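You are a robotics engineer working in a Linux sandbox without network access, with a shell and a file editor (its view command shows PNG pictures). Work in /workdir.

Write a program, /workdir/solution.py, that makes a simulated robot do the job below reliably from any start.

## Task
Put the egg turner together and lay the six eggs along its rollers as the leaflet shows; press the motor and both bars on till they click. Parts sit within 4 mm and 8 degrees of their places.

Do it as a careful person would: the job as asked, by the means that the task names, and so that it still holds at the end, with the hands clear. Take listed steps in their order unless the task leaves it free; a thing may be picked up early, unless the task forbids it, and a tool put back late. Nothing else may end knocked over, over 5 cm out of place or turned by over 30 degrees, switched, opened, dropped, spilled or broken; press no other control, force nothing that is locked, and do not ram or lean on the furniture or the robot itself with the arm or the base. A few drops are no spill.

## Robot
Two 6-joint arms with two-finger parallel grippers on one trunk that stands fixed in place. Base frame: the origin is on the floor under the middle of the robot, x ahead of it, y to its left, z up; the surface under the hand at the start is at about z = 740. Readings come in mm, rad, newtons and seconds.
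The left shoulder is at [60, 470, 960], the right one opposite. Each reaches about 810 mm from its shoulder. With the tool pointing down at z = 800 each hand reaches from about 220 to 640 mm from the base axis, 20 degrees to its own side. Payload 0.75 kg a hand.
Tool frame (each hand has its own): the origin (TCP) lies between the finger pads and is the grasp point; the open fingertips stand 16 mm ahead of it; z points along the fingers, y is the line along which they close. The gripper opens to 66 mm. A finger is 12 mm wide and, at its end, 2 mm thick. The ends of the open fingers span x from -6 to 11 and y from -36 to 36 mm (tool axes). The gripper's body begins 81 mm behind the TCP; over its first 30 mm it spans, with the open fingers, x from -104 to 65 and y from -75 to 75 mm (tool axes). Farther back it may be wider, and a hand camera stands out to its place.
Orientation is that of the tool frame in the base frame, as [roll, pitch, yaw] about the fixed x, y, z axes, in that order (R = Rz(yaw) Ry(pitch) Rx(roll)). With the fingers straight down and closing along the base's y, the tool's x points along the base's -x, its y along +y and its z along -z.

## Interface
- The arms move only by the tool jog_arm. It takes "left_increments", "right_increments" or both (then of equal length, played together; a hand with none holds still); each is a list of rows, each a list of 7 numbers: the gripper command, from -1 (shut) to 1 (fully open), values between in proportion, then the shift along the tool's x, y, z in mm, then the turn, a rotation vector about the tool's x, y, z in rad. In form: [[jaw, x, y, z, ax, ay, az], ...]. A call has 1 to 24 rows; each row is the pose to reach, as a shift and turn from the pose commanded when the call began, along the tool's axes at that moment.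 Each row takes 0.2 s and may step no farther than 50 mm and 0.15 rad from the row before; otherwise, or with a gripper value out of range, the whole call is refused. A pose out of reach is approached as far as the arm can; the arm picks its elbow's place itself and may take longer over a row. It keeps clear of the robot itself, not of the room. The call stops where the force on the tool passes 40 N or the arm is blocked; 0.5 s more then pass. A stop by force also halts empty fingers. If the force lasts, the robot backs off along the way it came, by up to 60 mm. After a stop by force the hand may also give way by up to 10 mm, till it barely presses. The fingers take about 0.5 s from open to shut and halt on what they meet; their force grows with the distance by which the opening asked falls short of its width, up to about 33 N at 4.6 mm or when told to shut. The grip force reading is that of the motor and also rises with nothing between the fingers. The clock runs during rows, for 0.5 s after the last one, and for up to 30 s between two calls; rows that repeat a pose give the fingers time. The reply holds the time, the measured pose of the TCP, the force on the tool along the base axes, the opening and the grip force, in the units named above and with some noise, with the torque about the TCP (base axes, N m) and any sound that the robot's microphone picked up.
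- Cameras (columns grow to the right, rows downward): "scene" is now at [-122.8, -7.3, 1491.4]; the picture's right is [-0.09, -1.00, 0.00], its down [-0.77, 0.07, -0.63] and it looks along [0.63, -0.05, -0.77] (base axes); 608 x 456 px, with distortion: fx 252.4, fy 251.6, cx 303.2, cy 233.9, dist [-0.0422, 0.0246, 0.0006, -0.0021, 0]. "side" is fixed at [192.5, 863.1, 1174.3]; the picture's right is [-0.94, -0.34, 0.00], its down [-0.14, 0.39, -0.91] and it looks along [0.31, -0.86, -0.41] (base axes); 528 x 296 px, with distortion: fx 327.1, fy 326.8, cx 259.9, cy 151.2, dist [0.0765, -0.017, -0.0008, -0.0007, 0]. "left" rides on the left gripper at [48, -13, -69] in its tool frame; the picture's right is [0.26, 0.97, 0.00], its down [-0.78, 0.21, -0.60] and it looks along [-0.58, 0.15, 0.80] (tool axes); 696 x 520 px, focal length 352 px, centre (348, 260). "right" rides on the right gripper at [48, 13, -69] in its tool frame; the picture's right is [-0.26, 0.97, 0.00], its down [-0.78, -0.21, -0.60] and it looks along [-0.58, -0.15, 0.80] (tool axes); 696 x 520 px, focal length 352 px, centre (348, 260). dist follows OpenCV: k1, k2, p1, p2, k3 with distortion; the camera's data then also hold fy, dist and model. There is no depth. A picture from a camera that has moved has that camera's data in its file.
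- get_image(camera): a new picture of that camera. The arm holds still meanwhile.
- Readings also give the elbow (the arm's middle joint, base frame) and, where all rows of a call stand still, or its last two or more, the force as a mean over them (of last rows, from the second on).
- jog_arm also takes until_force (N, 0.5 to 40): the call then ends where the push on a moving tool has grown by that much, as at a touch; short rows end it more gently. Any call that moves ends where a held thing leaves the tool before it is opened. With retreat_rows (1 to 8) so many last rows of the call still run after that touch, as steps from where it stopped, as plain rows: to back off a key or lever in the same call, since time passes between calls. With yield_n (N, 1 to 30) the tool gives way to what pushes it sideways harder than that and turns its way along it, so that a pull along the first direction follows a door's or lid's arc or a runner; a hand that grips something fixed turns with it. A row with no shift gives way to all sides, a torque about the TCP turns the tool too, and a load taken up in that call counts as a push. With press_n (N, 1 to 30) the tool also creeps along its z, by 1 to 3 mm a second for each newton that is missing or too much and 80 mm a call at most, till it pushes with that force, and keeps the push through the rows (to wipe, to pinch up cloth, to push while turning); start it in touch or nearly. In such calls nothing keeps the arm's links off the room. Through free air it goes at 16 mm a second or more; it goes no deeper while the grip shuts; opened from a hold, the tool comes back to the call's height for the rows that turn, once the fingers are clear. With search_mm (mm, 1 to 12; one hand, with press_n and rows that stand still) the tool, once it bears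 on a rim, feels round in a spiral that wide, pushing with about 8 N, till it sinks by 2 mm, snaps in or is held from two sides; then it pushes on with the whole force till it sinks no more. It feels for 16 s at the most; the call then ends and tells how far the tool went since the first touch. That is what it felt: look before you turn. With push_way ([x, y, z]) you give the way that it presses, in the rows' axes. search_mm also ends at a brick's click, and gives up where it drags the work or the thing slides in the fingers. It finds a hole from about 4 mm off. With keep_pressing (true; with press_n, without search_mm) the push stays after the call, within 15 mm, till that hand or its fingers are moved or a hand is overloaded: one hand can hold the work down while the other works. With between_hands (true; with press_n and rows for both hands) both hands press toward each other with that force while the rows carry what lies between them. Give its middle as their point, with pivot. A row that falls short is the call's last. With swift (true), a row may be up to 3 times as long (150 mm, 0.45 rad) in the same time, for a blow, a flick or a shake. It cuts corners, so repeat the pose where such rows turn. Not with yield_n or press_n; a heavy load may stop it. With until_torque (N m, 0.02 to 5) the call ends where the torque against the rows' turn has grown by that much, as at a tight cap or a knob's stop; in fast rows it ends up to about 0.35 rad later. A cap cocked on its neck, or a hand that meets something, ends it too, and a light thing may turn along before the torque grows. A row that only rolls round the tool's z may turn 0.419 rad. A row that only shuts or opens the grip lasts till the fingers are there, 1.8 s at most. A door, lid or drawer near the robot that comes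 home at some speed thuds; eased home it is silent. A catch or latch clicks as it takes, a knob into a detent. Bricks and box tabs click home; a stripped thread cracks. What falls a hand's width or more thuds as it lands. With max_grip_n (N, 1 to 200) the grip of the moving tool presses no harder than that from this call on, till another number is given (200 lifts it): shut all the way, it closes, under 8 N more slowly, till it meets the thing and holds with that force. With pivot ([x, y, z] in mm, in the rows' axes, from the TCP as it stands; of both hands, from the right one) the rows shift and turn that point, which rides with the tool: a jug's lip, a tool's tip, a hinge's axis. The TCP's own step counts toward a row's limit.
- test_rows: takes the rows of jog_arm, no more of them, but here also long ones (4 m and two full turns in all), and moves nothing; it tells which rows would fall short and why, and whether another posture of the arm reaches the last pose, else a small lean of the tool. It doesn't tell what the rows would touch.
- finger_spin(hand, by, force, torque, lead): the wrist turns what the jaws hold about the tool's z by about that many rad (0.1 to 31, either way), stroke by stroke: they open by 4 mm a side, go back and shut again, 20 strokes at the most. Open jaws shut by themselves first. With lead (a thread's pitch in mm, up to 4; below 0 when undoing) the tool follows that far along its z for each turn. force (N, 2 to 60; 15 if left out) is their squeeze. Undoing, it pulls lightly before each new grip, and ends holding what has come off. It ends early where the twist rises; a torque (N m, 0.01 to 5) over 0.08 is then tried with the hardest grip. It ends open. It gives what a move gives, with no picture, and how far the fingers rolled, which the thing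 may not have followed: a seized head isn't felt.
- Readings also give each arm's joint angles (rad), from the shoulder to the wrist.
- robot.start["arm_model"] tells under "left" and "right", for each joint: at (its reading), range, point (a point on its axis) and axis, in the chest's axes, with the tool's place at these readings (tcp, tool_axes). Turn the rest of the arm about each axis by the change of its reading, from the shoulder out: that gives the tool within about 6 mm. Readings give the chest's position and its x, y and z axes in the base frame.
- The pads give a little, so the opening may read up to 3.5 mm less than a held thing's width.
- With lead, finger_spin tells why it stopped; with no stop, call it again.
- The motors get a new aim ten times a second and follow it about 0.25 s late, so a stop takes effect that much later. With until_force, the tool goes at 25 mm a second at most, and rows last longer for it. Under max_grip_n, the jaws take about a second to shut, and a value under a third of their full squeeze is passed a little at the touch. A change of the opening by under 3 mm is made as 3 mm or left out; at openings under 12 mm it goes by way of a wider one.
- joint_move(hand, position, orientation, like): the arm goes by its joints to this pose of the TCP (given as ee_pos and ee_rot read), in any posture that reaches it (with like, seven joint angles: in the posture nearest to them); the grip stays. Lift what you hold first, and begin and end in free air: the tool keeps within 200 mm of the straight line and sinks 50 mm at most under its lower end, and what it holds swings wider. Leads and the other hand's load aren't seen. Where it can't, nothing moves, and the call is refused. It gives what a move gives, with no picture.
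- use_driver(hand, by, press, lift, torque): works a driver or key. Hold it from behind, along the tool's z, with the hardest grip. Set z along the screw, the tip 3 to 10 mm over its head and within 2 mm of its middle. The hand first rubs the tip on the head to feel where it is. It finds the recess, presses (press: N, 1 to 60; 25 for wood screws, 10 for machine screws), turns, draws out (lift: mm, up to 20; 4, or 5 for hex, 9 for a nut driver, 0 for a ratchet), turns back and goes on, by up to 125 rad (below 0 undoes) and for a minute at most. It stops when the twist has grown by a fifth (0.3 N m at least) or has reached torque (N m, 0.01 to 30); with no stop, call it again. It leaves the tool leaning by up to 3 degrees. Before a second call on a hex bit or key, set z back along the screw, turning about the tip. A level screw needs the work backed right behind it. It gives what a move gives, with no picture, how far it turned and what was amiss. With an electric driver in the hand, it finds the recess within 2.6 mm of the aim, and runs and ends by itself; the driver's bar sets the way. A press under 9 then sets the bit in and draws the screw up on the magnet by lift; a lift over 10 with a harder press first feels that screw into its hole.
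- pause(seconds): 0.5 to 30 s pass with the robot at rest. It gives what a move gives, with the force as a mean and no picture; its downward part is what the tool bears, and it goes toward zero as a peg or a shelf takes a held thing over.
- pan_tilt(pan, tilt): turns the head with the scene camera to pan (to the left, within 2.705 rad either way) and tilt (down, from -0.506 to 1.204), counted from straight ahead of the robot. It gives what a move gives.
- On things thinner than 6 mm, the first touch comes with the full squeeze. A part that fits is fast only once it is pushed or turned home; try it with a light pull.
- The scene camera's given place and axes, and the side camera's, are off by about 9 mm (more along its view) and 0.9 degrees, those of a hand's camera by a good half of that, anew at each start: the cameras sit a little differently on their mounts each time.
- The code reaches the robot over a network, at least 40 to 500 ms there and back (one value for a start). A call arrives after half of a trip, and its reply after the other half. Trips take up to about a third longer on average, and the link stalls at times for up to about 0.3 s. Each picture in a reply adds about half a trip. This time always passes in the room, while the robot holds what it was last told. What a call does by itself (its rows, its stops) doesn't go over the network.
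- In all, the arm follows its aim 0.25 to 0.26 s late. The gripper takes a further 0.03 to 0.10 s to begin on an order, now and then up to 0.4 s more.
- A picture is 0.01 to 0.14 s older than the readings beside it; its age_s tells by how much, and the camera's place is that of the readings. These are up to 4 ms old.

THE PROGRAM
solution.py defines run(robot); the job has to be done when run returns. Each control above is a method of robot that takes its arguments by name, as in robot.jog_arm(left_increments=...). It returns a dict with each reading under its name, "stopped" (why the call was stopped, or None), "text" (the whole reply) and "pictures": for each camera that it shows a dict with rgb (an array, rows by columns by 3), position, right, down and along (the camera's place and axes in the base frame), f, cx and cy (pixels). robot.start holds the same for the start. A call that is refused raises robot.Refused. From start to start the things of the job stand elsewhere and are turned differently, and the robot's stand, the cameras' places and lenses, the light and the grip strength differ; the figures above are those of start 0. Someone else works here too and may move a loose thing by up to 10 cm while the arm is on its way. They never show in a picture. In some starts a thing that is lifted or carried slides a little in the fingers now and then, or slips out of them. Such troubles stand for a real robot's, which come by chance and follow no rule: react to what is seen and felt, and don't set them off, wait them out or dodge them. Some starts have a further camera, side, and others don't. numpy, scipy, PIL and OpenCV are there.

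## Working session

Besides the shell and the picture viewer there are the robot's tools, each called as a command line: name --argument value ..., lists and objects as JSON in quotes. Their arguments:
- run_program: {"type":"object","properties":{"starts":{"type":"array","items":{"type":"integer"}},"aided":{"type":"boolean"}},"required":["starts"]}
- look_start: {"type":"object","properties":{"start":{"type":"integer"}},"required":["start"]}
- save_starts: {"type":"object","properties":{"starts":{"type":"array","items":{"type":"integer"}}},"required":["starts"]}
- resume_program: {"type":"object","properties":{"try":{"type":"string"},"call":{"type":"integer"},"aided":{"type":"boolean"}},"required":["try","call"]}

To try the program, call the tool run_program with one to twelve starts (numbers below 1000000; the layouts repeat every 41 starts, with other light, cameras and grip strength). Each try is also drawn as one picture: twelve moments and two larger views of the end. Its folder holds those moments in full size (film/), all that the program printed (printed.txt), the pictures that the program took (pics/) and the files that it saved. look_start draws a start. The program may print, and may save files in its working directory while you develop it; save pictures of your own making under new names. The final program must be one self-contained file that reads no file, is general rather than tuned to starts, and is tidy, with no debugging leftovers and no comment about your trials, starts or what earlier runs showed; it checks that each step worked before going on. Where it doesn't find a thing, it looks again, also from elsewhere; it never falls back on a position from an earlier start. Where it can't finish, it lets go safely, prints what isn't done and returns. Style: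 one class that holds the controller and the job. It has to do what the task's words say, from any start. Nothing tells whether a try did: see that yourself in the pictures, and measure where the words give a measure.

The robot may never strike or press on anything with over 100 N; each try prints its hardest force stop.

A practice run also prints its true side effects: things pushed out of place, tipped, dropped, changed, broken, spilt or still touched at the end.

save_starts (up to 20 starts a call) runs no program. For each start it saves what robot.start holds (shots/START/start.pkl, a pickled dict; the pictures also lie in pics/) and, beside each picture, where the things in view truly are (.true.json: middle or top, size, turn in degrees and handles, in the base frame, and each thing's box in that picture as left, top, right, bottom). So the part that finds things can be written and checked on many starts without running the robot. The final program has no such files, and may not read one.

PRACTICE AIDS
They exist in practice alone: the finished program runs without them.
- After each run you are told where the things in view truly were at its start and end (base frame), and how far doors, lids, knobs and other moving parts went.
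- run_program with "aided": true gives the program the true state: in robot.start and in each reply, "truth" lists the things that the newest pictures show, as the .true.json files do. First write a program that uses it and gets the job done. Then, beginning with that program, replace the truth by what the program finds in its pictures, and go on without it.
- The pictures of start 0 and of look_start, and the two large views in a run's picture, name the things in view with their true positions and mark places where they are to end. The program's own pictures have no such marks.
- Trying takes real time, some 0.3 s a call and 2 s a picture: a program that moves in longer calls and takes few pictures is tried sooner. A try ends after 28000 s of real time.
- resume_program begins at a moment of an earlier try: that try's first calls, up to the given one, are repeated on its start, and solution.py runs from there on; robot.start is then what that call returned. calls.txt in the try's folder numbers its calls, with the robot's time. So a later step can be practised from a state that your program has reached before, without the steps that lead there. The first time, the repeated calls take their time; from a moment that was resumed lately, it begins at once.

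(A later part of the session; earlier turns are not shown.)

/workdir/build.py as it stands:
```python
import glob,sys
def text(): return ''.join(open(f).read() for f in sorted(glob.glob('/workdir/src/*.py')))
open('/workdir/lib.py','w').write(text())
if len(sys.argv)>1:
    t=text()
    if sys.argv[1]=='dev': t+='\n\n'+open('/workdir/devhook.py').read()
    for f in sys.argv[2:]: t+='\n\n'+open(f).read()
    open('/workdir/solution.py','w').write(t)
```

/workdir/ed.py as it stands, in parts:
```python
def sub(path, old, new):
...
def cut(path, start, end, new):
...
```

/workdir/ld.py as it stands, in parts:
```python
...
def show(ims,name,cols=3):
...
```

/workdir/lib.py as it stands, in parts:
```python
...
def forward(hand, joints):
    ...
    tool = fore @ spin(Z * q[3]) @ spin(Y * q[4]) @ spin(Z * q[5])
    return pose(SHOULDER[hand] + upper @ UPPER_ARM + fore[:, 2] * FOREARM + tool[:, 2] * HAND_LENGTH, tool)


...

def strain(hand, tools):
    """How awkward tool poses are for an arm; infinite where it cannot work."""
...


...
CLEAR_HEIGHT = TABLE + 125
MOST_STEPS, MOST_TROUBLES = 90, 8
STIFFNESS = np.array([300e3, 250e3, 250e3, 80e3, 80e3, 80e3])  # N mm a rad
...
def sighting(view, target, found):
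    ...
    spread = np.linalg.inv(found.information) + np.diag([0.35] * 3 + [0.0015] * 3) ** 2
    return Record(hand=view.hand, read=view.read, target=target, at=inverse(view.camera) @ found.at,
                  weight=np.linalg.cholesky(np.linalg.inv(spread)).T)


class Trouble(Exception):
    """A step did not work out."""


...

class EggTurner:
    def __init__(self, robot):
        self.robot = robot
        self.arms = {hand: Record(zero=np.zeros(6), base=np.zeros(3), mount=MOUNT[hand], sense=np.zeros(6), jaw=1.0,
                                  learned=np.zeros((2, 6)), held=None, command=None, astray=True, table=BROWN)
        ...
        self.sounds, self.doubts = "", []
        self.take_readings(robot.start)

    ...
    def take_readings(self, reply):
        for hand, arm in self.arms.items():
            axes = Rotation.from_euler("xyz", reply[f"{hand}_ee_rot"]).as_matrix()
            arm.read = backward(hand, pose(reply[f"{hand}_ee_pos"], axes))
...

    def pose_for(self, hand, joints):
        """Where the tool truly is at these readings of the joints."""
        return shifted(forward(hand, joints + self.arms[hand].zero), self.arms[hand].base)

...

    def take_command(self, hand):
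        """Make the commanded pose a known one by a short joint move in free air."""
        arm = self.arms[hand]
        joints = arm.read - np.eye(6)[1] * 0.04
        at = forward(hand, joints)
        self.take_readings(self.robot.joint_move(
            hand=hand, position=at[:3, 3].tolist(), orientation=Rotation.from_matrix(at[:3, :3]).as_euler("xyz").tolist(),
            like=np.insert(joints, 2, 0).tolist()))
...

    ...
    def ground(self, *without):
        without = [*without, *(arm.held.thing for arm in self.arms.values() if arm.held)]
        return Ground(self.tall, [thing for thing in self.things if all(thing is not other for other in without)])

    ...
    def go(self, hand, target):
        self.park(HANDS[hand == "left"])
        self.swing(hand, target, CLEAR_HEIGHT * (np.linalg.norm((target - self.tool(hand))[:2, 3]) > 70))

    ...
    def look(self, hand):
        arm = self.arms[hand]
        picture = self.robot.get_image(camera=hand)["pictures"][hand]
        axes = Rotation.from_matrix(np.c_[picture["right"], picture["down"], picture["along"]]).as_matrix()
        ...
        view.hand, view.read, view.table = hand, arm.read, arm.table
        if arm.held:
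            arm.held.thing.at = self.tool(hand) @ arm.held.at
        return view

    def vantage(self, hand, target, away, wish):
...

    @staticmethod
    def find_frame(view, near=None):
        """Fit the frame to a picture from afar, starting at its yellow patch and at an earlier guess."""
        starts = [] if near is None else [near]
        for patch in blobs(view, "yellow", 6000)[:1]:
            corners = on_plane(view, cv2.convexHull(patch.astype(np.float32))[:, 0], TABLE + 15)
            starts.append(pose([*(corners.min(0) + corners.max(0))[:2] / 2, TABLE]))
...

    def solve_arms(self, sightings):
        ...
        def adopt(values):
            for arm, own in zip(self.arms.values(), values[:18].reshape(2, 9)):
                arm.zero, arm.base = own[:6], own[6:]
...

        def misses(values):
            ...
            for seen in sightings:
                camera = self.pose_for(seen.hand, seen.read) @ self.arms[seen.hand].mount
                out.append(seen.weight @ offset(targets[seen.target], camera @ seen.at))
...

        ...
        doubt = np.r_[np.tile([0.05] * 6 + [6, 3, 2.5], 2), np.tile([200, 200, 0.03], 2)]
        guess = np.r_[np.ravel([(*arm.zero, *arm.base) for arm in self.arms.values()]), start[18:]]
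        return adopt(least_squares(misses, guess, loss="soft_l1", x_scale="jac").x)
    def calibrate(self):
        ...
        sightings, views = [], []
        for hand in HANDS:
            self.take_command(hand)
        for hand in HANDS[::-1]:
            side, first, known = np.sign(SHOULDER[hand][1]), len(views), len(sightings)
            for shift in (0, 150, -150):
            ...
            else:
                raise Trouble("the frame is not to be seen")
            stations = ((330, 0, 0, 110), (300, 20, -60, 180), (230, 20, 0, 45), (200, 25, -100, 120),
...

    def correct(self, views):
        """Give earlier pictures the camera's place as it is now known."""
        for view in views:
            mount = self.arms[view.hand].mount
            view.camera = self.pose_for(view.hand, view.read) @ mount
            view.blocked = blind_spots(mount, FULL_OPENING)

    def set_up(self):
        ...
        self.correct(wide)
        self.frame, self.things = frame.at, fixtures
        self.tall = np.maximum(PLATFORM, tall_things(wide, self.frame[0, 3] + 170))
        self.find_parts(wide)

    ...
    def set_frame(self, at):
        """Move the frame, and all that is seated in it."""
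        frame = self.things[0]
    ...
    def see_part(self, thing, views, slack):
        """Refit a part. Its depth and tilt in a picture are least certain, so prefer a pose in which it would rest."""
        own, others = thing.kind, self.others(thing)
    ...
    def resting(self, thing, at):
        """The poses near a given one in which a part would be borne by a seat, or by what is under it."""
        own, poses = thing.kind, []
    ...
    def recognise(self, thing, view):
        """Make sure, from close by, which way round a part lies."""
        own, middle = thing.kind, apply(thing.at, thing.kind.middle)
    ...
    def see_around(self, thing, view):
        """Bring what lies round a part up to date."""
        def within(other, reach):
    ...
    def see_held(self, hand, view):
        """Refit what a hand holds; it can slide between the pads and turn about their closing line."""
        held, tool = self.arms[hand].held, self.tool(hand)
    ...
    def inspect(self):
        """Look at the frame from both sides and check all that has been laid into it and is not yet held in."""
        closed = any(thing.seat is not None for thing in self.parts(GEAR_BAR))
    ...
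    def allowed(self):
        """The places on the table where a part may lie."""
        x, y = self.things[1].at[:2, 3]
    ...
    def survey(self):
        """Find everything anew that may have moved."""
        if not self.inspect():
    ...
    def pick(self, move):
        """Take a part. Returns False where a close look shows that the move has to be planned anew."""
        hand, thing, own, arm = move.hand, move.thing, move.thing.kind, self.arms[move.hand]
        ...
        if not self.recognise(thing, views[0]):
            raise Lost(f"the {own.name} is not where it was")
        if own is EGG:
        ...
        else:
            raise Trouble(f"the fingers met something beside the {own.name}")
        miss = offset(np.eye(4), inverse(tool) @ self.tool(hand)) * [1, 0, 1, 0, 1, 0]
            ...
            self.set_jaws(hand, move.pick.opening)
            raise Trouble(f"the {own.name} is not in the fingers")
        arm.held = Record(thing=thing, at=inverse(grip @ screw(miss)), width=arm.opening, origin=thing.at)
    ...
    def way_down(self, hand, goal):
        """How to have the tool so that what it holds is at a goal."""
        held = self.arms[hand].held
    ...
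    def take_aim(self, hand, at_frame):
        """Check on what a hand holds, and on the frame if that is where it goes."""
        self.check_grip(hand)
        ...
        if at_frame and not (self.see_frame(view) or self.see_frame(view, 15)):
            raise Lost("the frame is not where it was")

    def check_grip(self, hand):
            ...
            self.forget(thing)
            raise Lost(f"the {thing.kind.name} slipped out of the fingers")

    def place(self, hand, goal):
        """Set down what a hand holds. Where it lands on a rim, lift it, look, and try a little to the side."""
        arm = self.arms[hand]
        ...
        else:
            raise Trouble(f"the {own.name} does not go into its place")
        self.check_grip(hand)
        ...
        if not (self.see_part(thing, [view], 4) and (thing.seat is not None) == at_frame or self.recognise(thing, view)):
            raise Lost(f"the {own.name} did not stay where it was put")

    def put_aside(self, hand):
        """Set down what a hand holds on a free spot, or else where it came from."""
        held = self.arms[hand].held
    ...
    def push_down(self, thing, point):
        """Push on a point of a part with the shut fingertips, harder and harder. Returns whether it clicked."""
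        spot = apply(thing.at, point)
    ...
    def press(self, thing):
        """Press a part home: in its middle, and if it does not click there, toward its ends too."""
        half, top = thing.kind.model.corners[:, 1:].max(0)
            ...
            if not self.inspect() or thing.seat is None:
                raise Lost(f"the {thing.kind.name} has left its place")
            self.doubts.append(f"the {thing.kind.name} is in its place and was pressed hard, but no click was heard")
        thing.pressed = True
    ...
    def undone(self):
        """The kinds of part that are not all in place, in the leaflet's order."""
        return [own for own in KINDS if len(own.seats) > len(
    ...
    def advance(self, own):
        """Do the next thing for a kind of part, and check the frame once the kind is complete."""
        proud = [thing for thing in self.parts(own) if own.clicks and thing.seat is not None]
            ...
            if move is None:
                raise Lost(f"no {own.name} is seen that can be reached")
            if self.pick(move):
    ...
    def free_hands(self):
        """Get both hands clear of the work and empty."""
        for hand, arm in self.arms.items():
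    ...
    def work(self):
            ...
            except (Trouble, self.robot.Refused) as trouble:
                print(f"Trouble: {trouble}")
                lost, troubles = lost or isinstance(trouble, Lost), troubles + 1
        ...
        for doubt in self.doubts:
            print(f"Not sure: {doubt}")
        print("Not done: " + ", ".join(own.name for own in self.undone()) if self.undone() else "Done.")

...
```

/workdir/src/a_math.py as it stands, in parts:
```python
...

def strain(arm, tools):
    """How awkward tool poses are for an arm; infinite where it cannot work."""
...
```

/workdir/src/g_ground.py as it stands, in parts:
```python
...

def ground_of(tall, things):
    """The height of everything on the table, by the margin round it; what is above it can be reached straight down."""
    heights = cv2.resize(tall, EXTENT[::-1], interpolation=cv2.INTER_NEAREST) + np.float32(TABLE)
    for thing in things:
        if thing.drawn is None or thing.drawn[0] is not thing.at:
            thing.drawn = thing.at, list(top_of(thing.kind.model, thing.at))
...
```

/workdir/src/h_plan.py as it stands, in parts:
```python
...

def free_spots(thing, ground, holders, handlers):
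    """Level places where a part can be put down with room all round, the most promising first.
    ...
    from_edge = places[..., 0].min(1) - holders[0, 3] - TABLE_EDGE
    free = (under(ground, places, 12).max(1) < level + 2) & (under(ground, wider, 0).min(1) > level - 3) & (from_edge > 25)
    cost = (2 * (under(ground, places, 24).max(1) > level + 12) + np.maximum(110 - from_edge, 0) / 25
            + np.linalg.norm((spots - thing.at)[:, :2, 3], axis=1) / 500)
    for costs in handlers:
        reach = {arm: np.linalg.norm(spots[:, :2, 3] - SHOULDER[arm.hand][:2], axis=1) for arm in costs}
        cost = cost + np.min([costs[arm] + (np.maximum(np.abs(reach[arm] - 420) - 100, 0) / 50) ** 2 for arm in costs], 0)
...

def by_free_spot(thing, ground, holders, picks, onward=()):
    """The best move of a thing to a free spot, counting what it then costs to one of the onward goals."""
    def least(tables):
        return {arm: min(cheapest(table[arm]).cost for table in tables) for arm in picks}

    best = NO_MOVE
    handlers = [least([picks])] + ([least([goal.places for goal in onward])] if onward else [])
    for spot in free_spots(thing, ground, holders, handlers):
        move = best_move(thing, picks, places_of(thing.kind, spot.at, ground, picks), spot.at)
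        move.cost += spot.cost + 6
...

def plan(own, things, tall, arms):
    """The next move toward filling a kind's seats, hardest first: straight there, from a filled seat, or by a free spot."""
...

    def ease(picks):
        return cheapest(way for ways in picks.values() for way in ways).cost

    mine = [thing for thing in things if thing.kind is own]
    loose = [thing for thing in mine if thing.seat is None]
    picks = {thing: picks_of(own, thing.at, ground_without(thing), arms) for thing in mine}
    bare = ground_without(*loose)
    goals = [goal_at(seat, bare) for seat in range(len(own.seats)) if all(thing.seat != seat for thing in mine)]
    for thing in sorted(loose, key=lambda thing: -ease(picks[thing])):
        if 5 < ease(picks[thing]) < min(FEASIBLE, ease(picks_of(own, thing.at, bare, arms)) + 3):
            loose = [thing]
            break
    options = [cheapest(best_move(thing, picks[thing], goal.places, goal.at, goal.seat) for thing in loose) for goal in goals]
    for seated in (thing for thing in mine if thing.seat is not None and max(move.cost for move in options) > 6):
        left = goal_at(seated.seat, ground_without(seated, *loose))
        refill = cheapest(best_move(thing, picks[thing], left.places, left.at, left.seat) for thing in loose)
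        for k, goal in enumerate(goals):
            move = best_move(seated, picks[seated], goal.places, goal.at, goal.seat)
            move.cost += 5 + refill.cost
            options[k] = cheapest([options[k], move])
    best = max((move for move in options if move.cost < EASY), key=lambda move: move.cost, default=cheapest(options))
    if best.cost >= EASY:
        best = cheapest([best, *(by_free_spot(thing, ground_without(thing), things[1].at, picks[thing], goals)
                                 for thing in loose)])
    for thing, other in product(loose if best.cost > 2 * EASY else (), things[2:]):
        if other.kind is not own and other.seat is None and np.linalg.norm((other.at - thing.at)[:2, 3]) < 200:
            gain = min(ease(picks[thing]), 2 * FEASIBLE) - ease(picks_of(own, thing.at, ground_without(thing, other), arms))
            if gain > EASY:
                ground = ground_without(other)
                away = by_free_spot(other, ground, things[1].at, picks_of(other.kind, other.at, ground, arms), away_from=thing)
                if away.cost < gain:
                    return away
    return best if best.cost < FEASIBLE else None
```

```bash
cd /workdir && python - <<'E'
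from ed import *
import re
H='src/h_plan.py'
sub(H,'def by_free_spot(thing, ground, holders, picks, onward=()):\n    """The best move of a thing to a free spot, counting what it then costs to one of the onward goals."""','def by_free_spot(thing, ground, holders, picks, onward=()):\n    """The best move of a thing to a free spot, counting what it then costs to one of the onward goals.\n\n    With no such goals the thing is only in the way, and goes well away from where it lies.\n    """')
sub(H,'''    for spot in free_spots(thing, ground, holders, handlers):
''','''    for spot in free_spots(thing, ground, holders, handlers, 0 if onward else 180):
''')
sub(H,'def free_spots(thing, ground, holders, handlers):','def free_spots(thing, ground, holders, handlers, least_way=0):')
sub(H,'''    free = (under(ground, places, 12).max(1) < level + 2) & (under(ground, wider, 0).min(1) > level - 3) & (from_edge > 25)
    cost = (2 * (under(ground, places, 24).max(1) > level + 12) + np.maximum(110 - from_edge, 0) / 25
            + np.linalg.norm((spots - thing.at)[:, :2, 3], axis=1) / 500)''','''    way = np.linalg.norm((spots - thing.at)[:, :2, 3], axis=1)
    free = ((under(ground, places, 12).max(1) < level + 2) & (under(ground, wider, 0).min(1) > level - 3)
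            & (from_edge > 25) & (way >= least_way))
    cost = 2 * (under(ground, places, 24).max(1) > level + 12) + np.maximum(110 - from_edge, 0) / 25 + way / 500''')
s=open(H).read();s=s[:s.index('def plan(')]+'''def ease(picks):
    return cheapest(way for ways in picks.values() for way in ways).cost


def make_room(thing, things, tall, arms):
    """The move of a loose neighbour after which a thing would be much easier to take, if there is one."""
    def picks_without(moved, *gone):
        return picks_of(moved.kind, moved.at, ground_of(tall, things, moved, *gone), arms)

    now = min(ease(picks_without(thing)), 2 * FEASIBLE)
    for other in things[2:]:
        if other is not thing and other.seat is None and np.linalg.norm((other.at - thing.at)[:2, 3]) < 200:
            gain = now - ease(picks_without(thing, other))
            if gain > EASY:
                move = by_free_spot(other, ground_of(tall, things, other), things[1].at, picks_without(other))
                if move.cost < min(gain, FEASIBLE):
                    return move
    return None


def plan(own, things, tall, arms):
    """The next move toward filling a kind's seats, hardest first: straight there, from a filled seat, or by a free spot."""
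    def goal_at(seat, ground):
        at = things[0].at @ own.seats[seat]
        return Record(seat=seat, at=at, places=places_of(own, at, ground, arms))

    def move_to(thing, goal):
        return best_move(thing, picks[thing], goal.places, goal.at, goal.seat)

    mine = [thing for thing in things if thing.kind is own]
    loose = [thing for thing in mine if thing.seat is None]
    empty = [seat for seat in range(len(own.seats)) if all(thing.seat != seat for thing in mine)]
    picks, goals = {}, {}
    for thing in mine:
        ground = ground_of(tall, things, thing)
        picks[thing], goals[thing] = picks_of(own, thing.at, ground, arms), [goal_at(seat, ground) for seat in empty]
    for thing in sorted(loose, key=lambda thing: -ease(picks[thing])):
        alone = ease(picks_of(own, thing.at, ground_of(tall, things, *loose), arms))
        if 5 < ease(picks[thing]) < min(FEASIBLE, alone + 3):
            loose = [thing]
            break
    options = [cheapest(move_to(thing, goals[thing][k]) for thing in loose) for k in range(len(empty))]
    for seated in (thing for thing in mine if thing.seat is not None and max(move.cost for move in options) > 6):
        refill = cheapest(move_to(thing, goal_at(seated.seat, ground_of(tall, things, seated, thing))) for thing in loose)
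        for k, goal in enumerate(goals[seated]):
            move = move_to(seated, goal)
            move.cost += 5 + refill.cost
            options[k] = cheapest([options[k], move])
    best = max((move for move in options if move.cost < EASY), key=lambda move: move.cost, default=cheapest(options))
    for thing in loose if best.cost >= EASY else ():
        best = cheapest([best, by_free_spot(thing, ground_of(tall, things, thing), things[1].at, picks[thing], goals[thing])])
    for thing in loose if best.cost > 2 * EASY else ():
        move = make_room(thing, things, tall, arms)
        if move:
            return move
    return best if best.cost < FEASIBLE else None
'''
open(H,'w').write(s)
G='src/g_ground.py'
sub(G,'''def ground_of(tall, things):
    """The height of everything on the table, by the margin round it; what is above it can be reached straight down."""''','''def ground_of(tall, things, *without):
    """The height of everything on the table, by the margin round it; what is above it can be reached straight down."""''')
sub(G,'''    for thing in things:
        if thing.drawn is None''','''    for thing in (thing for thing in things if thing not in without):
        if thing.drawn is None''')

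M='src/m_arm.py';s=open(M).read()
i=s.index('class Trouble(');j=s.index('class EggTurner')
s=s[:i]+s[j:]
i=s.index('    def pose_for(');j=s.index('    def take_command(')
s=s[:i]+'''    @staticmethod
    def tool(arm):
        return pose_for(arm, arm.read)

'''+s[j:]
s=s.replace('        arm = self.arms[hand]\n','')
s=re.sub(r'self\.(pose_for|joints_for)\(hand',r'\1(arm',s)
s=re.sub(r'(def \w+\(self), hand\b',r'\1, arm',s)
s=re.sub(r'(self\.\w+)\(hand\b',r'\1(arm',s)
s=s.replace('self.arms[hand]','arm')
s=re.sub(r'\b(forward|backward|jacobian|lag)\(hand',r'\1(arm.hand',s)
s=s.replace('strain(hand','strain(arm').replace('{hand}','{arm.hand}').replace('SHOULDER[hand]','SHOULDER[arm.hand]').replace('MOUNT[hand]','MOUNT[arm.hand]')
s=s.replace('hand=hand, position','hand=arm.hand, position').replace('get_image(camera=hand)["pictures"][hand]','get_image(camera=arm.hand)["pictures"][arm.hand]')
open(M,'w').write(s)
sub(M,'MOST_STEPS, MOST_TROUBLES = 90, 8','MOST_STEPS, MOST_TROUBLES = 150, 6')
sub(M,'Record(hand=view.hand, read','Record(arm=view.arm, read')
cut(M,'        self.arms = {hand: Record(','        self.take_readings(robot.start)','''        self.arms = [Record(hand=hand, side=np.sign(SHOULDER[hand][1]), zero=np.zeros(6), base=np.zeros(3), mount=MOUNT[hand],
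                            deck=DECK, table=BROWN, sense=np.zeros(6), learned=np.zeros((2, 6)), jaw=1.0, held=None,
                            command=None, astray=True) for hand in SHOULDER]
        self.frame, self.things, self.tall = None, [], np.zeros(CELLS.shape[:2], np.float32)
        self.sounds, self.doubts, self.overviews = "", [], 0
''')
sub(M,'for hand, arm in self.arms.items():\n            axes','for arm in self.arms:\n            axes')
sub(M,'''        without = [*without, *(arm.held.thing for arm in self.arms.values() if arm.held)]
        return Ground(self.tall, [thing for thing in self.things if all(thing is not other for other in without)])''','''        return ground_of(self.tall, self.things, *without, *(arm.held.thing for arm in self.arms if arm.held))''')
sub(M,'self.ground().lift(poses, self.bulk(arm), 8)).max() + 8)','lift(self.ground(), poses, self.bulk(arm), 8, 8, arm.deck + 8)).max())')
sub(M,'self.park(HANDS[hand == "left"])','self.park(self.arms[arm is self.arms[0]])')
sub(M,'(300, np.sign(SHOULDER[arm.hand][1]) * 500,','(300, arm.side * 500,')
sub(M,'''        view = make_view(picture["rgb"], self.tool(arm) @ arm.mount, blind_spots(arm.mount, arm.opening))
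        view.hand, view.read, view.table = hand, arm.read, arm.table
        if arm.held:
            arm.held.thing.at = self.tool(arm) @ arm.held.at
        return view''','''        if arm.held:
            arm.held.thing.at = self.tool(arm) @ arm.held.at
        return Record(rgb=picture["rgb"], camera=self.tool(arm) @ arm.mount, blocked=blind_spots(arm.mount, arm.opening),
                      arm=arm, read=arm.read, table=arm.table)''')
sub(M,'make_view(view.rgb, MOUNT[arm.hand], rimmed(np.zeros_like(view.blocked)))','Record(rgb=view.rgb, camera=MOUNT[arm.hand], blocked=rimmed(np.zeros_like(view.blocked)))')
sub(M,'zip(self.arms.values(), values','zip(self.arms, values')
sub(M,'self.pose_for(seen.hand, seen.read) @ self.arms[seen.hand].mount','pose_for(seen.arm, seen.read) @ seen.arm.mount')
sub(M,'for arm in self.arms.values()]), start','for arm in self.arms]), start')
sub(M,'''        for hand in HANDS:
            self.take_command(arm)
        for hand in HANDS[::-1]:
            side, first, known = np.sign(SHOULDER[arm.hand][1]), len(views), len(sightings)''','''        for arm in self.arms:
            self.take_command(arm)
        for arm in self.arms[::-1]:
            side, first, known = arm.side, len(views), len(sightings)''')
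sub(M,'''    def correct(self, views):
        """Give earlier pictures the camera's place as it is now known."""
        for view in views:
            mount = self.arms[view.hand].mount
            view.camera = self.pose_for(view.hand, view.read) @ mount
            view.blocked = blind_spots(mount, FULL_OPENING)''','''    @staticmethod
    def correct(views):
        """Give earlier pictures the camera's place as it is now known."""
        for view in views:
            view.camera = pose_for(view.arm, view.read) @ view.arm.mount
            view.blocked = blind_spots(view.arm.mount, FULL_OPENING)''')
sub(M,'''        self.frame, self.things = frame.at, fixtures
        self.tall = np.maximum(PLATFORM, tall_things(wide, self.frame[0, 3] + 170))
''','''        for arm in self.arms:
            before_deck = pose((230, self.frame[1, 3] + 150 * arm.side, TABLE + 25), leaning(0, 0, arm.side * np.pi / 2))
            off = offset(forward(arm.hand, joints_for(arm, before_deck)), before_deck)
            arm.deck = DECK + np.maximum(off[[0, 2]], -4) + [3, 1]
        self.frame, self.things, self.tall = frame.at, fixtures, tall_things(wide, frame.at[0, 3] + 170)
''')
E
cat > src/n_job.py <<'E'

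    # ------------------------------------------------------------ keeping track of things

    def parts(self, own):
        return [thing for thing in self.things if thing.kind is own]

    def others(self, thing):
        return near([other for other in self.things if other is not thing], thing.kind, thing.at)

    def set_frame(self, at):
        """Move the frame, and all that is seated in it."""
        frame = self.things[0]
        at = pose((*at[:2, 3], TABLE), along(at[:3, 0] * [1, 1, 0]))
        change = at @ inverse(frame.at)
        for thing in self.things:
            if thing.seat is not None:
                thing.at = change @ thing.at
        frame.at = self.frame = at

    def see_frame(self, view, slack=6):
        """Check on the frame. Returns False only where enough of it should show and it is not there."""
        others = self.others(self.things[0])
        close = fit(FRAME, self.frame, [view], (0.5, 0.5, 0.4, 0.001, 0.001, 0.002), (5, 3, 3), others)
        if close.count > 100 and close.score < 0.85:
            moved = refit(FRAME_KIND, self.frame, [view], others, (slack, slack, 0.1), (0.001, 0.001, slack / 300))
            if moved.count > 100 and moved.score > max(close.score + 0.14, 0.75):
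                self.set_frame(moved.at)
                return True
        if close.score > 0.7:
            self.set_frame(nudged(self.frame, offset(self.frame, close.at) * close.count / (close.count + 400)))
        return close.score > 0.55 or close.count <= 100

    def see_part(self, thing, views, slack):
        """Refit a part. Its depth and tilt in a picture are least certain, so prefer a pose in which it would rest."""
        own, before, others = thing.kind, thing.at, self.others(thing)
        free = refit_part(own, before, views, others, slack)
        seen = free.score > 0.6 and free.count >= 20
        if seen:
            at = upturned(own, free.at)
            ray = views[-1].camera[:3, 3] - at[:3, 3]
            for rest in self.resting(thing, at):
                start = pose(at[:3, 3] + ray * (rest[2, 3] - at[2, 3]) / max(ray[2], 50), rest[:3, :3])
                result = fit(own.model, start, views, (3, 3, 0.1, 0.003, 0.003, 0.1), (5, 3, 3), others)
                if result.score > free.score - 0.07:
                    at = upturned(own, result.at)
                    break
            if own.long:
                lengthwise = free.at if shows_ends(own, at, views[-1]) else before
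                at = shifted(at, at[:3, 1] * (at[:3, 1] @ (lengthwise - at)[:3, 3]))
            thing.at, thing.seat = at, seat_of(own, at, self.frame)
        return self.see_idler_seat(thing, before, views[-1]) or seen if own is IDLER else seen

    def see_idler_seat(self, thing, near_to, view):
        """A gear's teeth give edges everywhere, so tell by its colour whether it lies in a seat."""
        alike = [other.at for other in self.parts(IDLER) if other is not thing]
        for k, seat in enumerate(IDLER.seats):
            if np.linalg.norm((self.frame @ seat - near_to)[:3, 3]) < 14 and fills(IDLER, self.frame @ seat, view, alike):
                thing.at, thing.seat = thing.at if thing.seat == k else self.frame @ seat, k
                return True
        thing.seat = None
        return False

    def resting(self, thing, at):
        """The poses near a given one in which a part would be borne by a seat, or by what is under it."""
        own, poses = thing.kind, []
        tilts = [at] if own is EGG else [settled(own, at), at]
        for seat in own.seats:
            if np.linalg.norm((self.frame @ seat - at)[:3, 3]) < 9:
                poses += [shifted(tilts[0], Z * (self.frame @ seat - at)[2, 3])]
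        ground = self.ground(thing)
        for tilt in tilts:
            shaken = np.array([shifted(tilt, (x, y, 0)) for x, y in product((-2, -1, 0, 1, 2), repeat=2)])
            rise = lift(ground, shaken, own.skin, 0).min()
            if abs(rise) < 7:
                poses.append(shifted(tilt, Z * rise))
        return poses

    def recognise(self, thing, view):
        """Make sure, from close by, which way round a part lies."""
        own, middle = thing.kind, apply(thing.at, thing.kind.middle)
        guesses = [thing.at, pose(middle) @ HALF_TURN @ pose(-middle) @ thing.at]
        if len(lying(own)) < 30:
            poses = np.array([shifted(at, middle * [1, 1, 0]) for at in lying(own)])
            rises = lift(self.ground(thing), poses, own.skin, 0)
            guesses += [shifted(at, Z * rise) for at, rise in zip(poses, rises) if rise < 15]
        others = self.others(thing)
        rival, known = identify(own, guesses, [view], others), refit_part(own, thing.at, [view], others, 6)
        if rival.score > max(merit(own, known) + 0.03, 0.6):
            thing.at = upturned(own, rival.at)
        return self.see_part(thing, [view], 6)

    def see_around(self, thing, view):
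        """Bring what lies round a part up to date."""
        def within(other, reach):
            points = apply(inverse(other.at) @ thing.at, thing.kind.skin[::9])
            return distance(other.kind.model.solids, points, reach).min() < reach

        if within(self.things[0], 50):
            self.see_frame(view)
        for other in self.things[2:]:
            if other is not thing and other.seat is None and within(other, 35):
                self.see_part(other, [view], 4)

    def see_held(self, arm, view):
        """Refit what a hand holds; it can slide between the pads and turn about their closing line."""
        held, tool = arm.held, self.tool(arm)
        own, before, pad = held.thing.kind, held.thing.at, pose(PAD - Z * 4)
        result = refit(own, before, [view], (), (3, 0.5, 2), (0.01, 0.01, 0.01), tool[:3, :3])
        slides = [(0, 0, 0)] if result.score > 0.8 else product((-6, 0, 6), (0, 6), (-0.3, -0.15, 0, 0.15, 0.3))
        for x, z, turn in slides:
            start = tool @ pad @ screw(np.array([x, 0, z, 0, turn, 0])) @ inverse(pad) @ held.at
            other = fit(own.model, start, [view], (4, 0.5, 4, 0.02, 0.1, 0.02), (16, 8, 4, 3), axes=tool[:3, :3])
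            if other.count >= 20 and other.score > result.score + (0.2 if own is EGG else 0.06):
                result = other
        if result.score > 0.55:
            at = result.at
            if own.long:  # a bar's end shows at too flat an angle for more than a comparison with the first look
                slid = at[:3, 1] @ (at - before)[:3, 3]
                held.bias = slid if held.bias is None else held.bias
                at = shifted(at, -at[:3, 1] * (held.bias if abs(slid - held.bias) > 2 else slid))
            held.thing.at, held.at = at, inverse(tool) @ at

    def see_egg(self, thing, views):
        """Tell from two pictures how an egg is pitched and which end is the pointed one."""
        others = self.others(thing)
        thing.at = pointed(true_axis(EGG, thing.at, views, others), views, others)
        thing.seat = seat_of(EGG, thing.at, self.frame)

    def look_across(self, arm, thing, view):
        """Take a second picture of a part, from the side of its length that tells the most."""
        across = np.arctan2(thing.at[1, 0], thing.at[0, 0]) + np.pi / 2
        tools = [self.vantage(arm, thing.at[:3, 3], 190, leaning(0.5, toward, toward + np.pi + aside))
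                 for toward in (across, across + np.pi) for aside in (-1.2, 0, 1.2)]

        def shown(tool):
            rays = [unit(thing.at[:3, 3] - camera[:3, 3]) for camera in (view.camera, tool @ arm.mount)]
            return abs(np.cross(*rays) @ thing.at[:3, 0]) - 0.1 * strain(arm, tool)

        self.go(arm, max(tools, key=shown))
        return self.look(arm)

    def inspect(self):
        """Look at the frame from both sides and check all that has been laid into it and is not yet held in."""
        closed = any(thing.seat is not None for thing in self.parts(GEAR_BAR))
        laid = [thing for thing in self.things if thing.seat is not None and not thing.pressed
                and not (closed and thing.kind in (IDLER, ROLLER))]
        views = []
        for arm in self.arms:
            self.set_jaws(arm, FULL_OPENING)
            self.go(arm, self.vantage(arm, apply(self.frame, Z * 30), 270, leaning(0.35, -arm.side * 1.5, arm.side * 1.6)))
            views.append(self.look(arm))
            if not self.see_frame(views[-1], 12):
                return False
        for thing in laid:
            before = thing.at, thing.seat
            for view in views:
                thing.at, thing.seat = before
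                if self.see_part(thing, [view], 3) and thing.seat is not None:
                    break
            else:
                thing.seat = None
            if thing.kind is EGG and thing.seat is not None:
                self.see_egg(thing, views)
        return True

    def overview(self):
        """Pictures that look down on the whole table, each time from other places."""
        ahead, aside, away = ((35, 0, 370), (110, 60, 320), (-50, 30, 320))[self.overviews % 3]
        self.overviews += 1
        views = []
        spots = [self.frame[:3, 3] + [ahead, 120 * k - aside, 0] for k in range(-4, 6)]
        for arm in self.arms:
            self.set_jaws(arm, FULL_OPENING)
            for spot in sorted((spot for spot in spots if arm.side * spot[1] > -70), key=lambda spot: arm.side * spot[1]):
                self.go(arm, self.vantage(arm, spot, away, leaning(0.25, arm.side * np.pi / 2, arm.side * np.pi / 2)))
                views.append(self.look(arm))
                views[-1].table = table_colour(views[-1])
            arm.table = np.median([view.table for view in views if view.arm is arm], 0)
        return views

    def allowed(self):
        """The places on the table where a part may lie."""
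        x, y = self.things[1].at[:2, 3]
        return (self.tall == 0) & (CELLS[..., 0] > x + TABLE_EDGE - 12) & (np.abs(CELLS[..., 1] - y) < 680)

    def find_parts(self, views):
        """Find every part that is not yet seated, looking again from elsewhere for any that does not show."""
        self.things = self.things[:2] + [thing for thing in self.things[2:] if thing.seat is not None]
        for attempt in range(3):
            missing = [own for own in (GEAR_BAR, FRONT_BAR, ROLLER, EGG, IDLER, MOTOR, THERMOMETER)
                       if len(self.parts(own)) < len(own.seats)]
            views = self.overview() if attempt and missing else views
            for own in missing:
                self.things += search(own, len(own.seats) - len(self.parts(own)), views, self.things, self.allowed())

    def survey(self):
        """Find everything anew that may have moved."""
        if not self.inspect():
            for found in search(FRAME_KIND, 1, self.overview(), [], self.allowed()):
                self.set_frame(found.at)
            if not self.inspect():
                raise Lost("the frame is not to be seen")
        self.find_parts(self.overview())

    # ------------------------------------------------------------ taking and setting down

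    def draw_up(self, arm, by):
        now = self.tool(arm)
        self.glide(arm, self.above(arm, now, now[2, 3] + by), speed=8)

    def size_up(self, move):
        """Look at a part from above, and plan its move anew by what shows."""
        arm, thing, own, tool = move.arm, move.thing, move.thing.kind, move.pick.tool
        self.set_jaws(arm, FULL_OPENING)
        if own.long:
            heading = np.arctan2(tool[1, 0], tool[0, 0])
            hover = self.vantage(arm, thing.at[:3, 3] + 70 * unit(tool[:3, 0] * [1, 1, 0]), 290, leaning(0, 0, heading))
        else:
            hover = tool @ pose(Z * -55)
            hover = shifted(hover, Z * max(headroom(self.ground(), arm, hover[None], FULL_OPENING, 8, 8)[0] + 20, 0))
        self.go(arm, hover)
        view = self.look(arm)
        self.see_around(thing, view)
        if not self.recognise(thing, view):
            raise Lost(f"the {own.name} is not where it was")
        if own is EGG:
            self.see_egg(thing, [view, self.look_across(arm, thing, view)])
        ground = self.ground(thing)
        goal = move.goal if move.seat is None else self.frame @ own.seats[move.seat]
        return view, best_move(thing, picks_of(own, thing.at, ground, [arm]), places_of(own, goal, ground, [arm]),
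                               goal, move.seat)

    def pick(self, planned):
        """Take a part. Returns False where a close look shows that the move has to be planned anew."""
        arm, thing, own, seat = planned.arm, planned.thing, planned.thing.kind, planned.thing.seat
        first, move = self.size_up(planned)
        if move.cost > min(FEASIBLE, planned.cost + 2 * EASY) or thing.seat not in (None, seat):
            return False
        thing.tried[move.grasp] += 2
        grip, before = inverse(thing.at) @ move.pick.tool, thing.at
        clear, *gaps, wide = (headroom(self.ground(), arm, move.pick.tool[None], gap, 4, 4)[0] for gap in (0, 20, 40, FULL_OPENING))
        clear = max(gap for gap in (clear, *gaps) if gap < clear + 40)
        if wide > clear + 7:
            self.set_jaws(arm, move.pick.opening)
        self.swing(arm, shifted(move.pick.tool, Z * (clear + 9)), 0)
        same_way = np.linalg.norm(offset(planned.pick.tool, move.pick.tool)[3:]) < 0.5 and not own.long
        if not self.see_part(thing, [first] * bool(same_way) + [self.look(arm)], 2):
            raise Lost(f"the {own.name} is not where it was")
        tool = nudged(before, misfit(own, before, thing.at)) @ grip
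        self.set_jaws(arm, move.pick.opening)
        for _ in range(2):
            self.line_up(arm, shifted(tool, Z * clear), PAD[None], 1.0)
            if self.lower(arm, tool) < 3:
                break
        else:
            raise Trouble(f"the fingers met something beside the {own.name}")
        miss = offset(np.eye(4), inverse(tool) @ self.tool(arm)) * [1, 0, 1, 0, 1, 0]
        self.set_jaws(arm, 0, own.force)
        if not -4.5 < arm.opening - own.grasps[move.grasp].width < 2.5:
            self.set_jaws(arm, move.pick.opening)
            raise Trouble(f"the {own.name} is not in the fingers")
        arm.held = Record(thing=thing, at=inverse(grip @ screw(miss)), width=arm.opening, origin=thing.at, bias=None)
        thing.seat = None
        if own.long:
            self.see_held(arm, self.look(arm))
        self.draw_up(arm, own.engage + 15)
        return True

    def ways_down(self, arm, goal, ground):
        """How to have the tool so that what it holds is at a goal."""
        own, grasp = arm.held.thing.kind, Record(at=inverse(arm.held.at), width=arm.held.width)
        return approaches(own, goal, arm, ground, [grasp], (own.least_drop, own.most_drop))[0]

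    def way_down(self, arm, goal):
        way = self.ways_down(arm, goal, self.ground())
        if way.cost > FEASIBLE:
            raise Trouble(f"the {arm.held.thing.kind.name} cannot be set down as it is held")
        return way

    def take_aim(self, arm, at_frame):
        """Check on what a hand holds, and on the frame if that is where it goes."""
        self.check_grip(arm)
        view = self.look(arm)
        self.see_held(arm, view)
        if at_frame and not (self.see_frame(view) or self.see_frame(view, 15)):
            raise Lost("the frame is not where it was")

    def check_grip(self, arm):
        if arm.held and arm.opening < arm.held.width / 2:
            thing, arm.held = arm.held.thing, None
            self.things.remove(thing)
            raise Lost(f"the {thing.kind.name} slipped out of the fingers")

    def place(self, arm, goal, seat=None):
        """Set down what a hand holds. Where it lands on a rim, lift it, look, and try a little to the side."""
        thing, own, at_frame = arm.held.thing, arm.held.thing.kind, seat is not None
        spot = own.seats[seat] if at_frame else inverse(self.frame) @ goal
        for attempt, aside in enumerate(own.asides):
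            if attempt % 3 == 0:
                self.go(arm, shifted(self.way_down(arm, self.frame @ spot).tool, Z * (own.engage + (90 if attempt else 35))))
                self.take_aim(arm, at_frame)
            way = self.way_down(arm, self.frame @ spot)
            spot = inverse(self.frame) @ way.tool @ arm.held.at
            self.swing(arm, shifted(way.tool, Z * (own.engage + 9)), 0)
            self.take_aim(arm, at_frame)
            aim = self.frame @ shifted(spot, (*aside, 0))
            tool = aim @ inverse(arm.held.at)
            self.line_up(arm, shifted(tool, Z * (own.engage + 1)), apply(arm.held.at, own.skin), 0.7)
            self.sounds = ""
            if self.lower(arm, shifted(tool, Z * way.lift)) < (own.leeway if at_frame else 8):
                break
            self.glide(arm, shifted(tool, Z * (own.engage + 9)), speed=8)
        else:
            raise Trouble(f"the {own.name} does not go into its place")
        self.check_grip(arm)
        self.set_jaws(arm, way.opening)
        arm.held, thing.at = None, upturned(own, self.frame @ spot)
        thing.pressed = own.clicks and at_frame and self.clicked()
        self.draw_up(arm, 60 - way.lift)
        if headroom(self.ground(), arm, self.tool(arm)[None], FULL_OPENING, 4, 4)[0] < 0:
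            self.set_jaws(arm, FULL_OPENING)
        view = self.look(arm)
        if at_frame:
            self.see_frame(view)
        if not (self.see_part(thing, [view], 4) and (thing.seat is not None) == at_frame or self.recognise(thing, view)):
            raise Lost(f"the {own.name} did not stay where it was put")

    def put_aside(self, arm):
        """Set down what a hand holds on a free spot, or else where it came from."""
        ground = self.ground()
        spots = [*free_spots(arm.held.thing, ground, self.things[1].at, [{arm: 0}]), Record(at=arm.held.origin, cost=4)]
        self.place(arm, min(spots, key=lambda spot: spot.cost + self.ways_down(arm, spot.at, ground).cost).at)

    def clicked(self):
        return "snap" in self.sounds or "click" in self.sounds

    def push_down(self, thing, point):
        """Push on a point of a part with the shut fingertips, harder and harder. Returns whether it clicked."""
        spot = apply(thing.at, point)
        tools = ATTITUDES.copy()
        tools[:, :3, 3] = spot - tools[:, :3, :3] @ PAD
        costs = [wobble(arm, tools) + (np.arccos(-tools[:, 2, 2]) / 0.4) ** 2
                 + 10 * np.maximum(headroom(self.ground(), arm, tools, 0, 2, 8) - 4, 0) for arm in self.arms]
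        side, k = np.unravel_index(np.argmin(costs), np.shape(costs))
        arm = self.arms[side]
        self.set_jaws(arm, FULL_OPENING)
        self.go(arm, shifted(tools[k], Z * 35))
        if not self.see_frame(self.look(arm)):
            raise Lost("the frame is not where it was")
        tool = shifted(tools[k], apply(thing.at, point) - spot)
        self.set_jaws(arm, 0)
        self.line_up(arm, shifted(tool, Z * 4), PAD[None], 1.5)
        self.sounds = ""
        self.lower(arm, tool)
        start, rates = arm.command, jacobian(arm.hand, arm.read + arm.zero)[2]
        for force in range(4, 45, 4):
            if self.clicked() or not self.play(arm, [start - rates * force / STIFFNESS] * 2):
                break
        if not arm.astray:
            self.play(arm, [start])
        self.draw_up(arm, 50)
        return self.clicked()

    def press(self, thing):
        """Press a part home: in its middle, and if it does not click there, toward its ends too."""
        half, top = thing.kind.model.corners[:, 1:].max(0)
        if not any(self.push_down(thing, np.array([0, share * half, top])) for share in (0, 0.6, -0.6)):
            if not self.inspect() or thing.seat is None:
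                raise Lost(f"the {thing.kind.name} has left its place")
            self.doubts.append(f"the {thing.kind.name} is in its place and was pressed hard, but no click was heard")
        thing.pressed = True

    # ------------------------------------------------------------ the job

    def filled(self, own):
        return {thing.seat for thing in self.parts(own) if thing.seat is not None and (thing.pressed or not own.clicks)}

    def undone(self):
        """The kinds of part that are not all in place, in the leaflet's order."""
        return [own for own in KINDS if len(self.filled(own)) < len(own.seats)]

    def advance(self, own):
        """Do the next thing for a kind of part, and check the frame once the kind is complete."""
        proud = [thing for thing in self.parts(own) if own.clicks and thing.seat is not None]
        if proud:
            self.press(proud[0])
        else:
            move = plan(own, self.things, self.tall, self.arms)
            if move is None:
                raise Lost(f"no {own.name} is seen that can be reached")
            if self.pick(move):
                self.place(move.arm, move.goal, move.seat)
        if own not in self.undone() and not self.inspect():
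            raise Lost("the frame is not where it was")

    def free_hands(self):
        """Get both hands clear of the work and empty."""
        for arm in self.arms:
            if arm.astray or arm.held:
                self.rise(arm, CLEAR_HEIGHT)
            self.check_grip(arm)
            if arm.held:
                self.put_aside(arm)

    def let_go(self, arm):
        """Lower whatever a hand still holds onto what is under it, and take the hand away."""
        if arm.held:
            now = self.tool(arm)
            self.lower(arm, shifted(now, Z * lift(self.ground(), now[None], self.bulk(arm), 2, 1, arm.deck)[0]))
            self.set_jaws(arm, arm.held.width + 12)
            arm.held = None
        self.park(arm)

    def attempt(self, step, *arguments):
        """Carry out a step. Returns what went wrong, if anything did."""
        try:
            step(*arguments)
        except (Trouble, self.robot.Refused, ValueError) as trouble:
            print(f"Trouble: {trouble}")
            return trouble
        return None

    def next_step(self):
        if not self.things:
            self.set_up()
        self.free_hands()
        if self.lost:
            self.survey()
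            self.lost = False
        if self.undone():
            self.advance(self.undone()[0])

    def work(self):
        troubles, best = 0, 0
        for _ in range(MOST_STEPS):
            trouble = self.attempt(self.next_step)
            self.lost = self.lost or isinstance(trouble, (Lost, ValueError))
            done = sum(len(self.filled(own)) for own in KINDS)
            troubles, best = (troubles if done <= best else 0) + (trouble is not None), max(best, done)
            if troubles > MOST_TROUBLES or not (self.undone() or self.lost):
                break
        self.attempt(self.free_hands)
        for arm in self.arms:
            self.attempt(self.let_go, arm)
        for doubt in self.doubts:
            print(f"Not sure: {doubt}")
        print("Not done: " + ", ".join(own.name for own in self.undone()) if self.undone() else "Done.")
E
python - <<'E'
from ed import *
sub('src/m_arm.py','self.sounds, self.doubts, self.overviews = "", [], 0','self.sounds, self.doubts, self.overviews, self.lost = "", [], 0, False')
E
python build.py && python -c "import lib" && grep -n "hand\b" src/m_arm.py | grep -v "arm.hand\|\"\"\"" ; python -m pyflakes lib.py 2>/dev/null | head
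```

```text
31:        self.arms = [Record(hand=hand, side=np.sign(SHOULDER[hand][1]), zero=np.zeros(6), base=np.zeros(3), mount=MOUNT[hand],
33:                            command=None, astray=True) for hand in SHOULDER]
```

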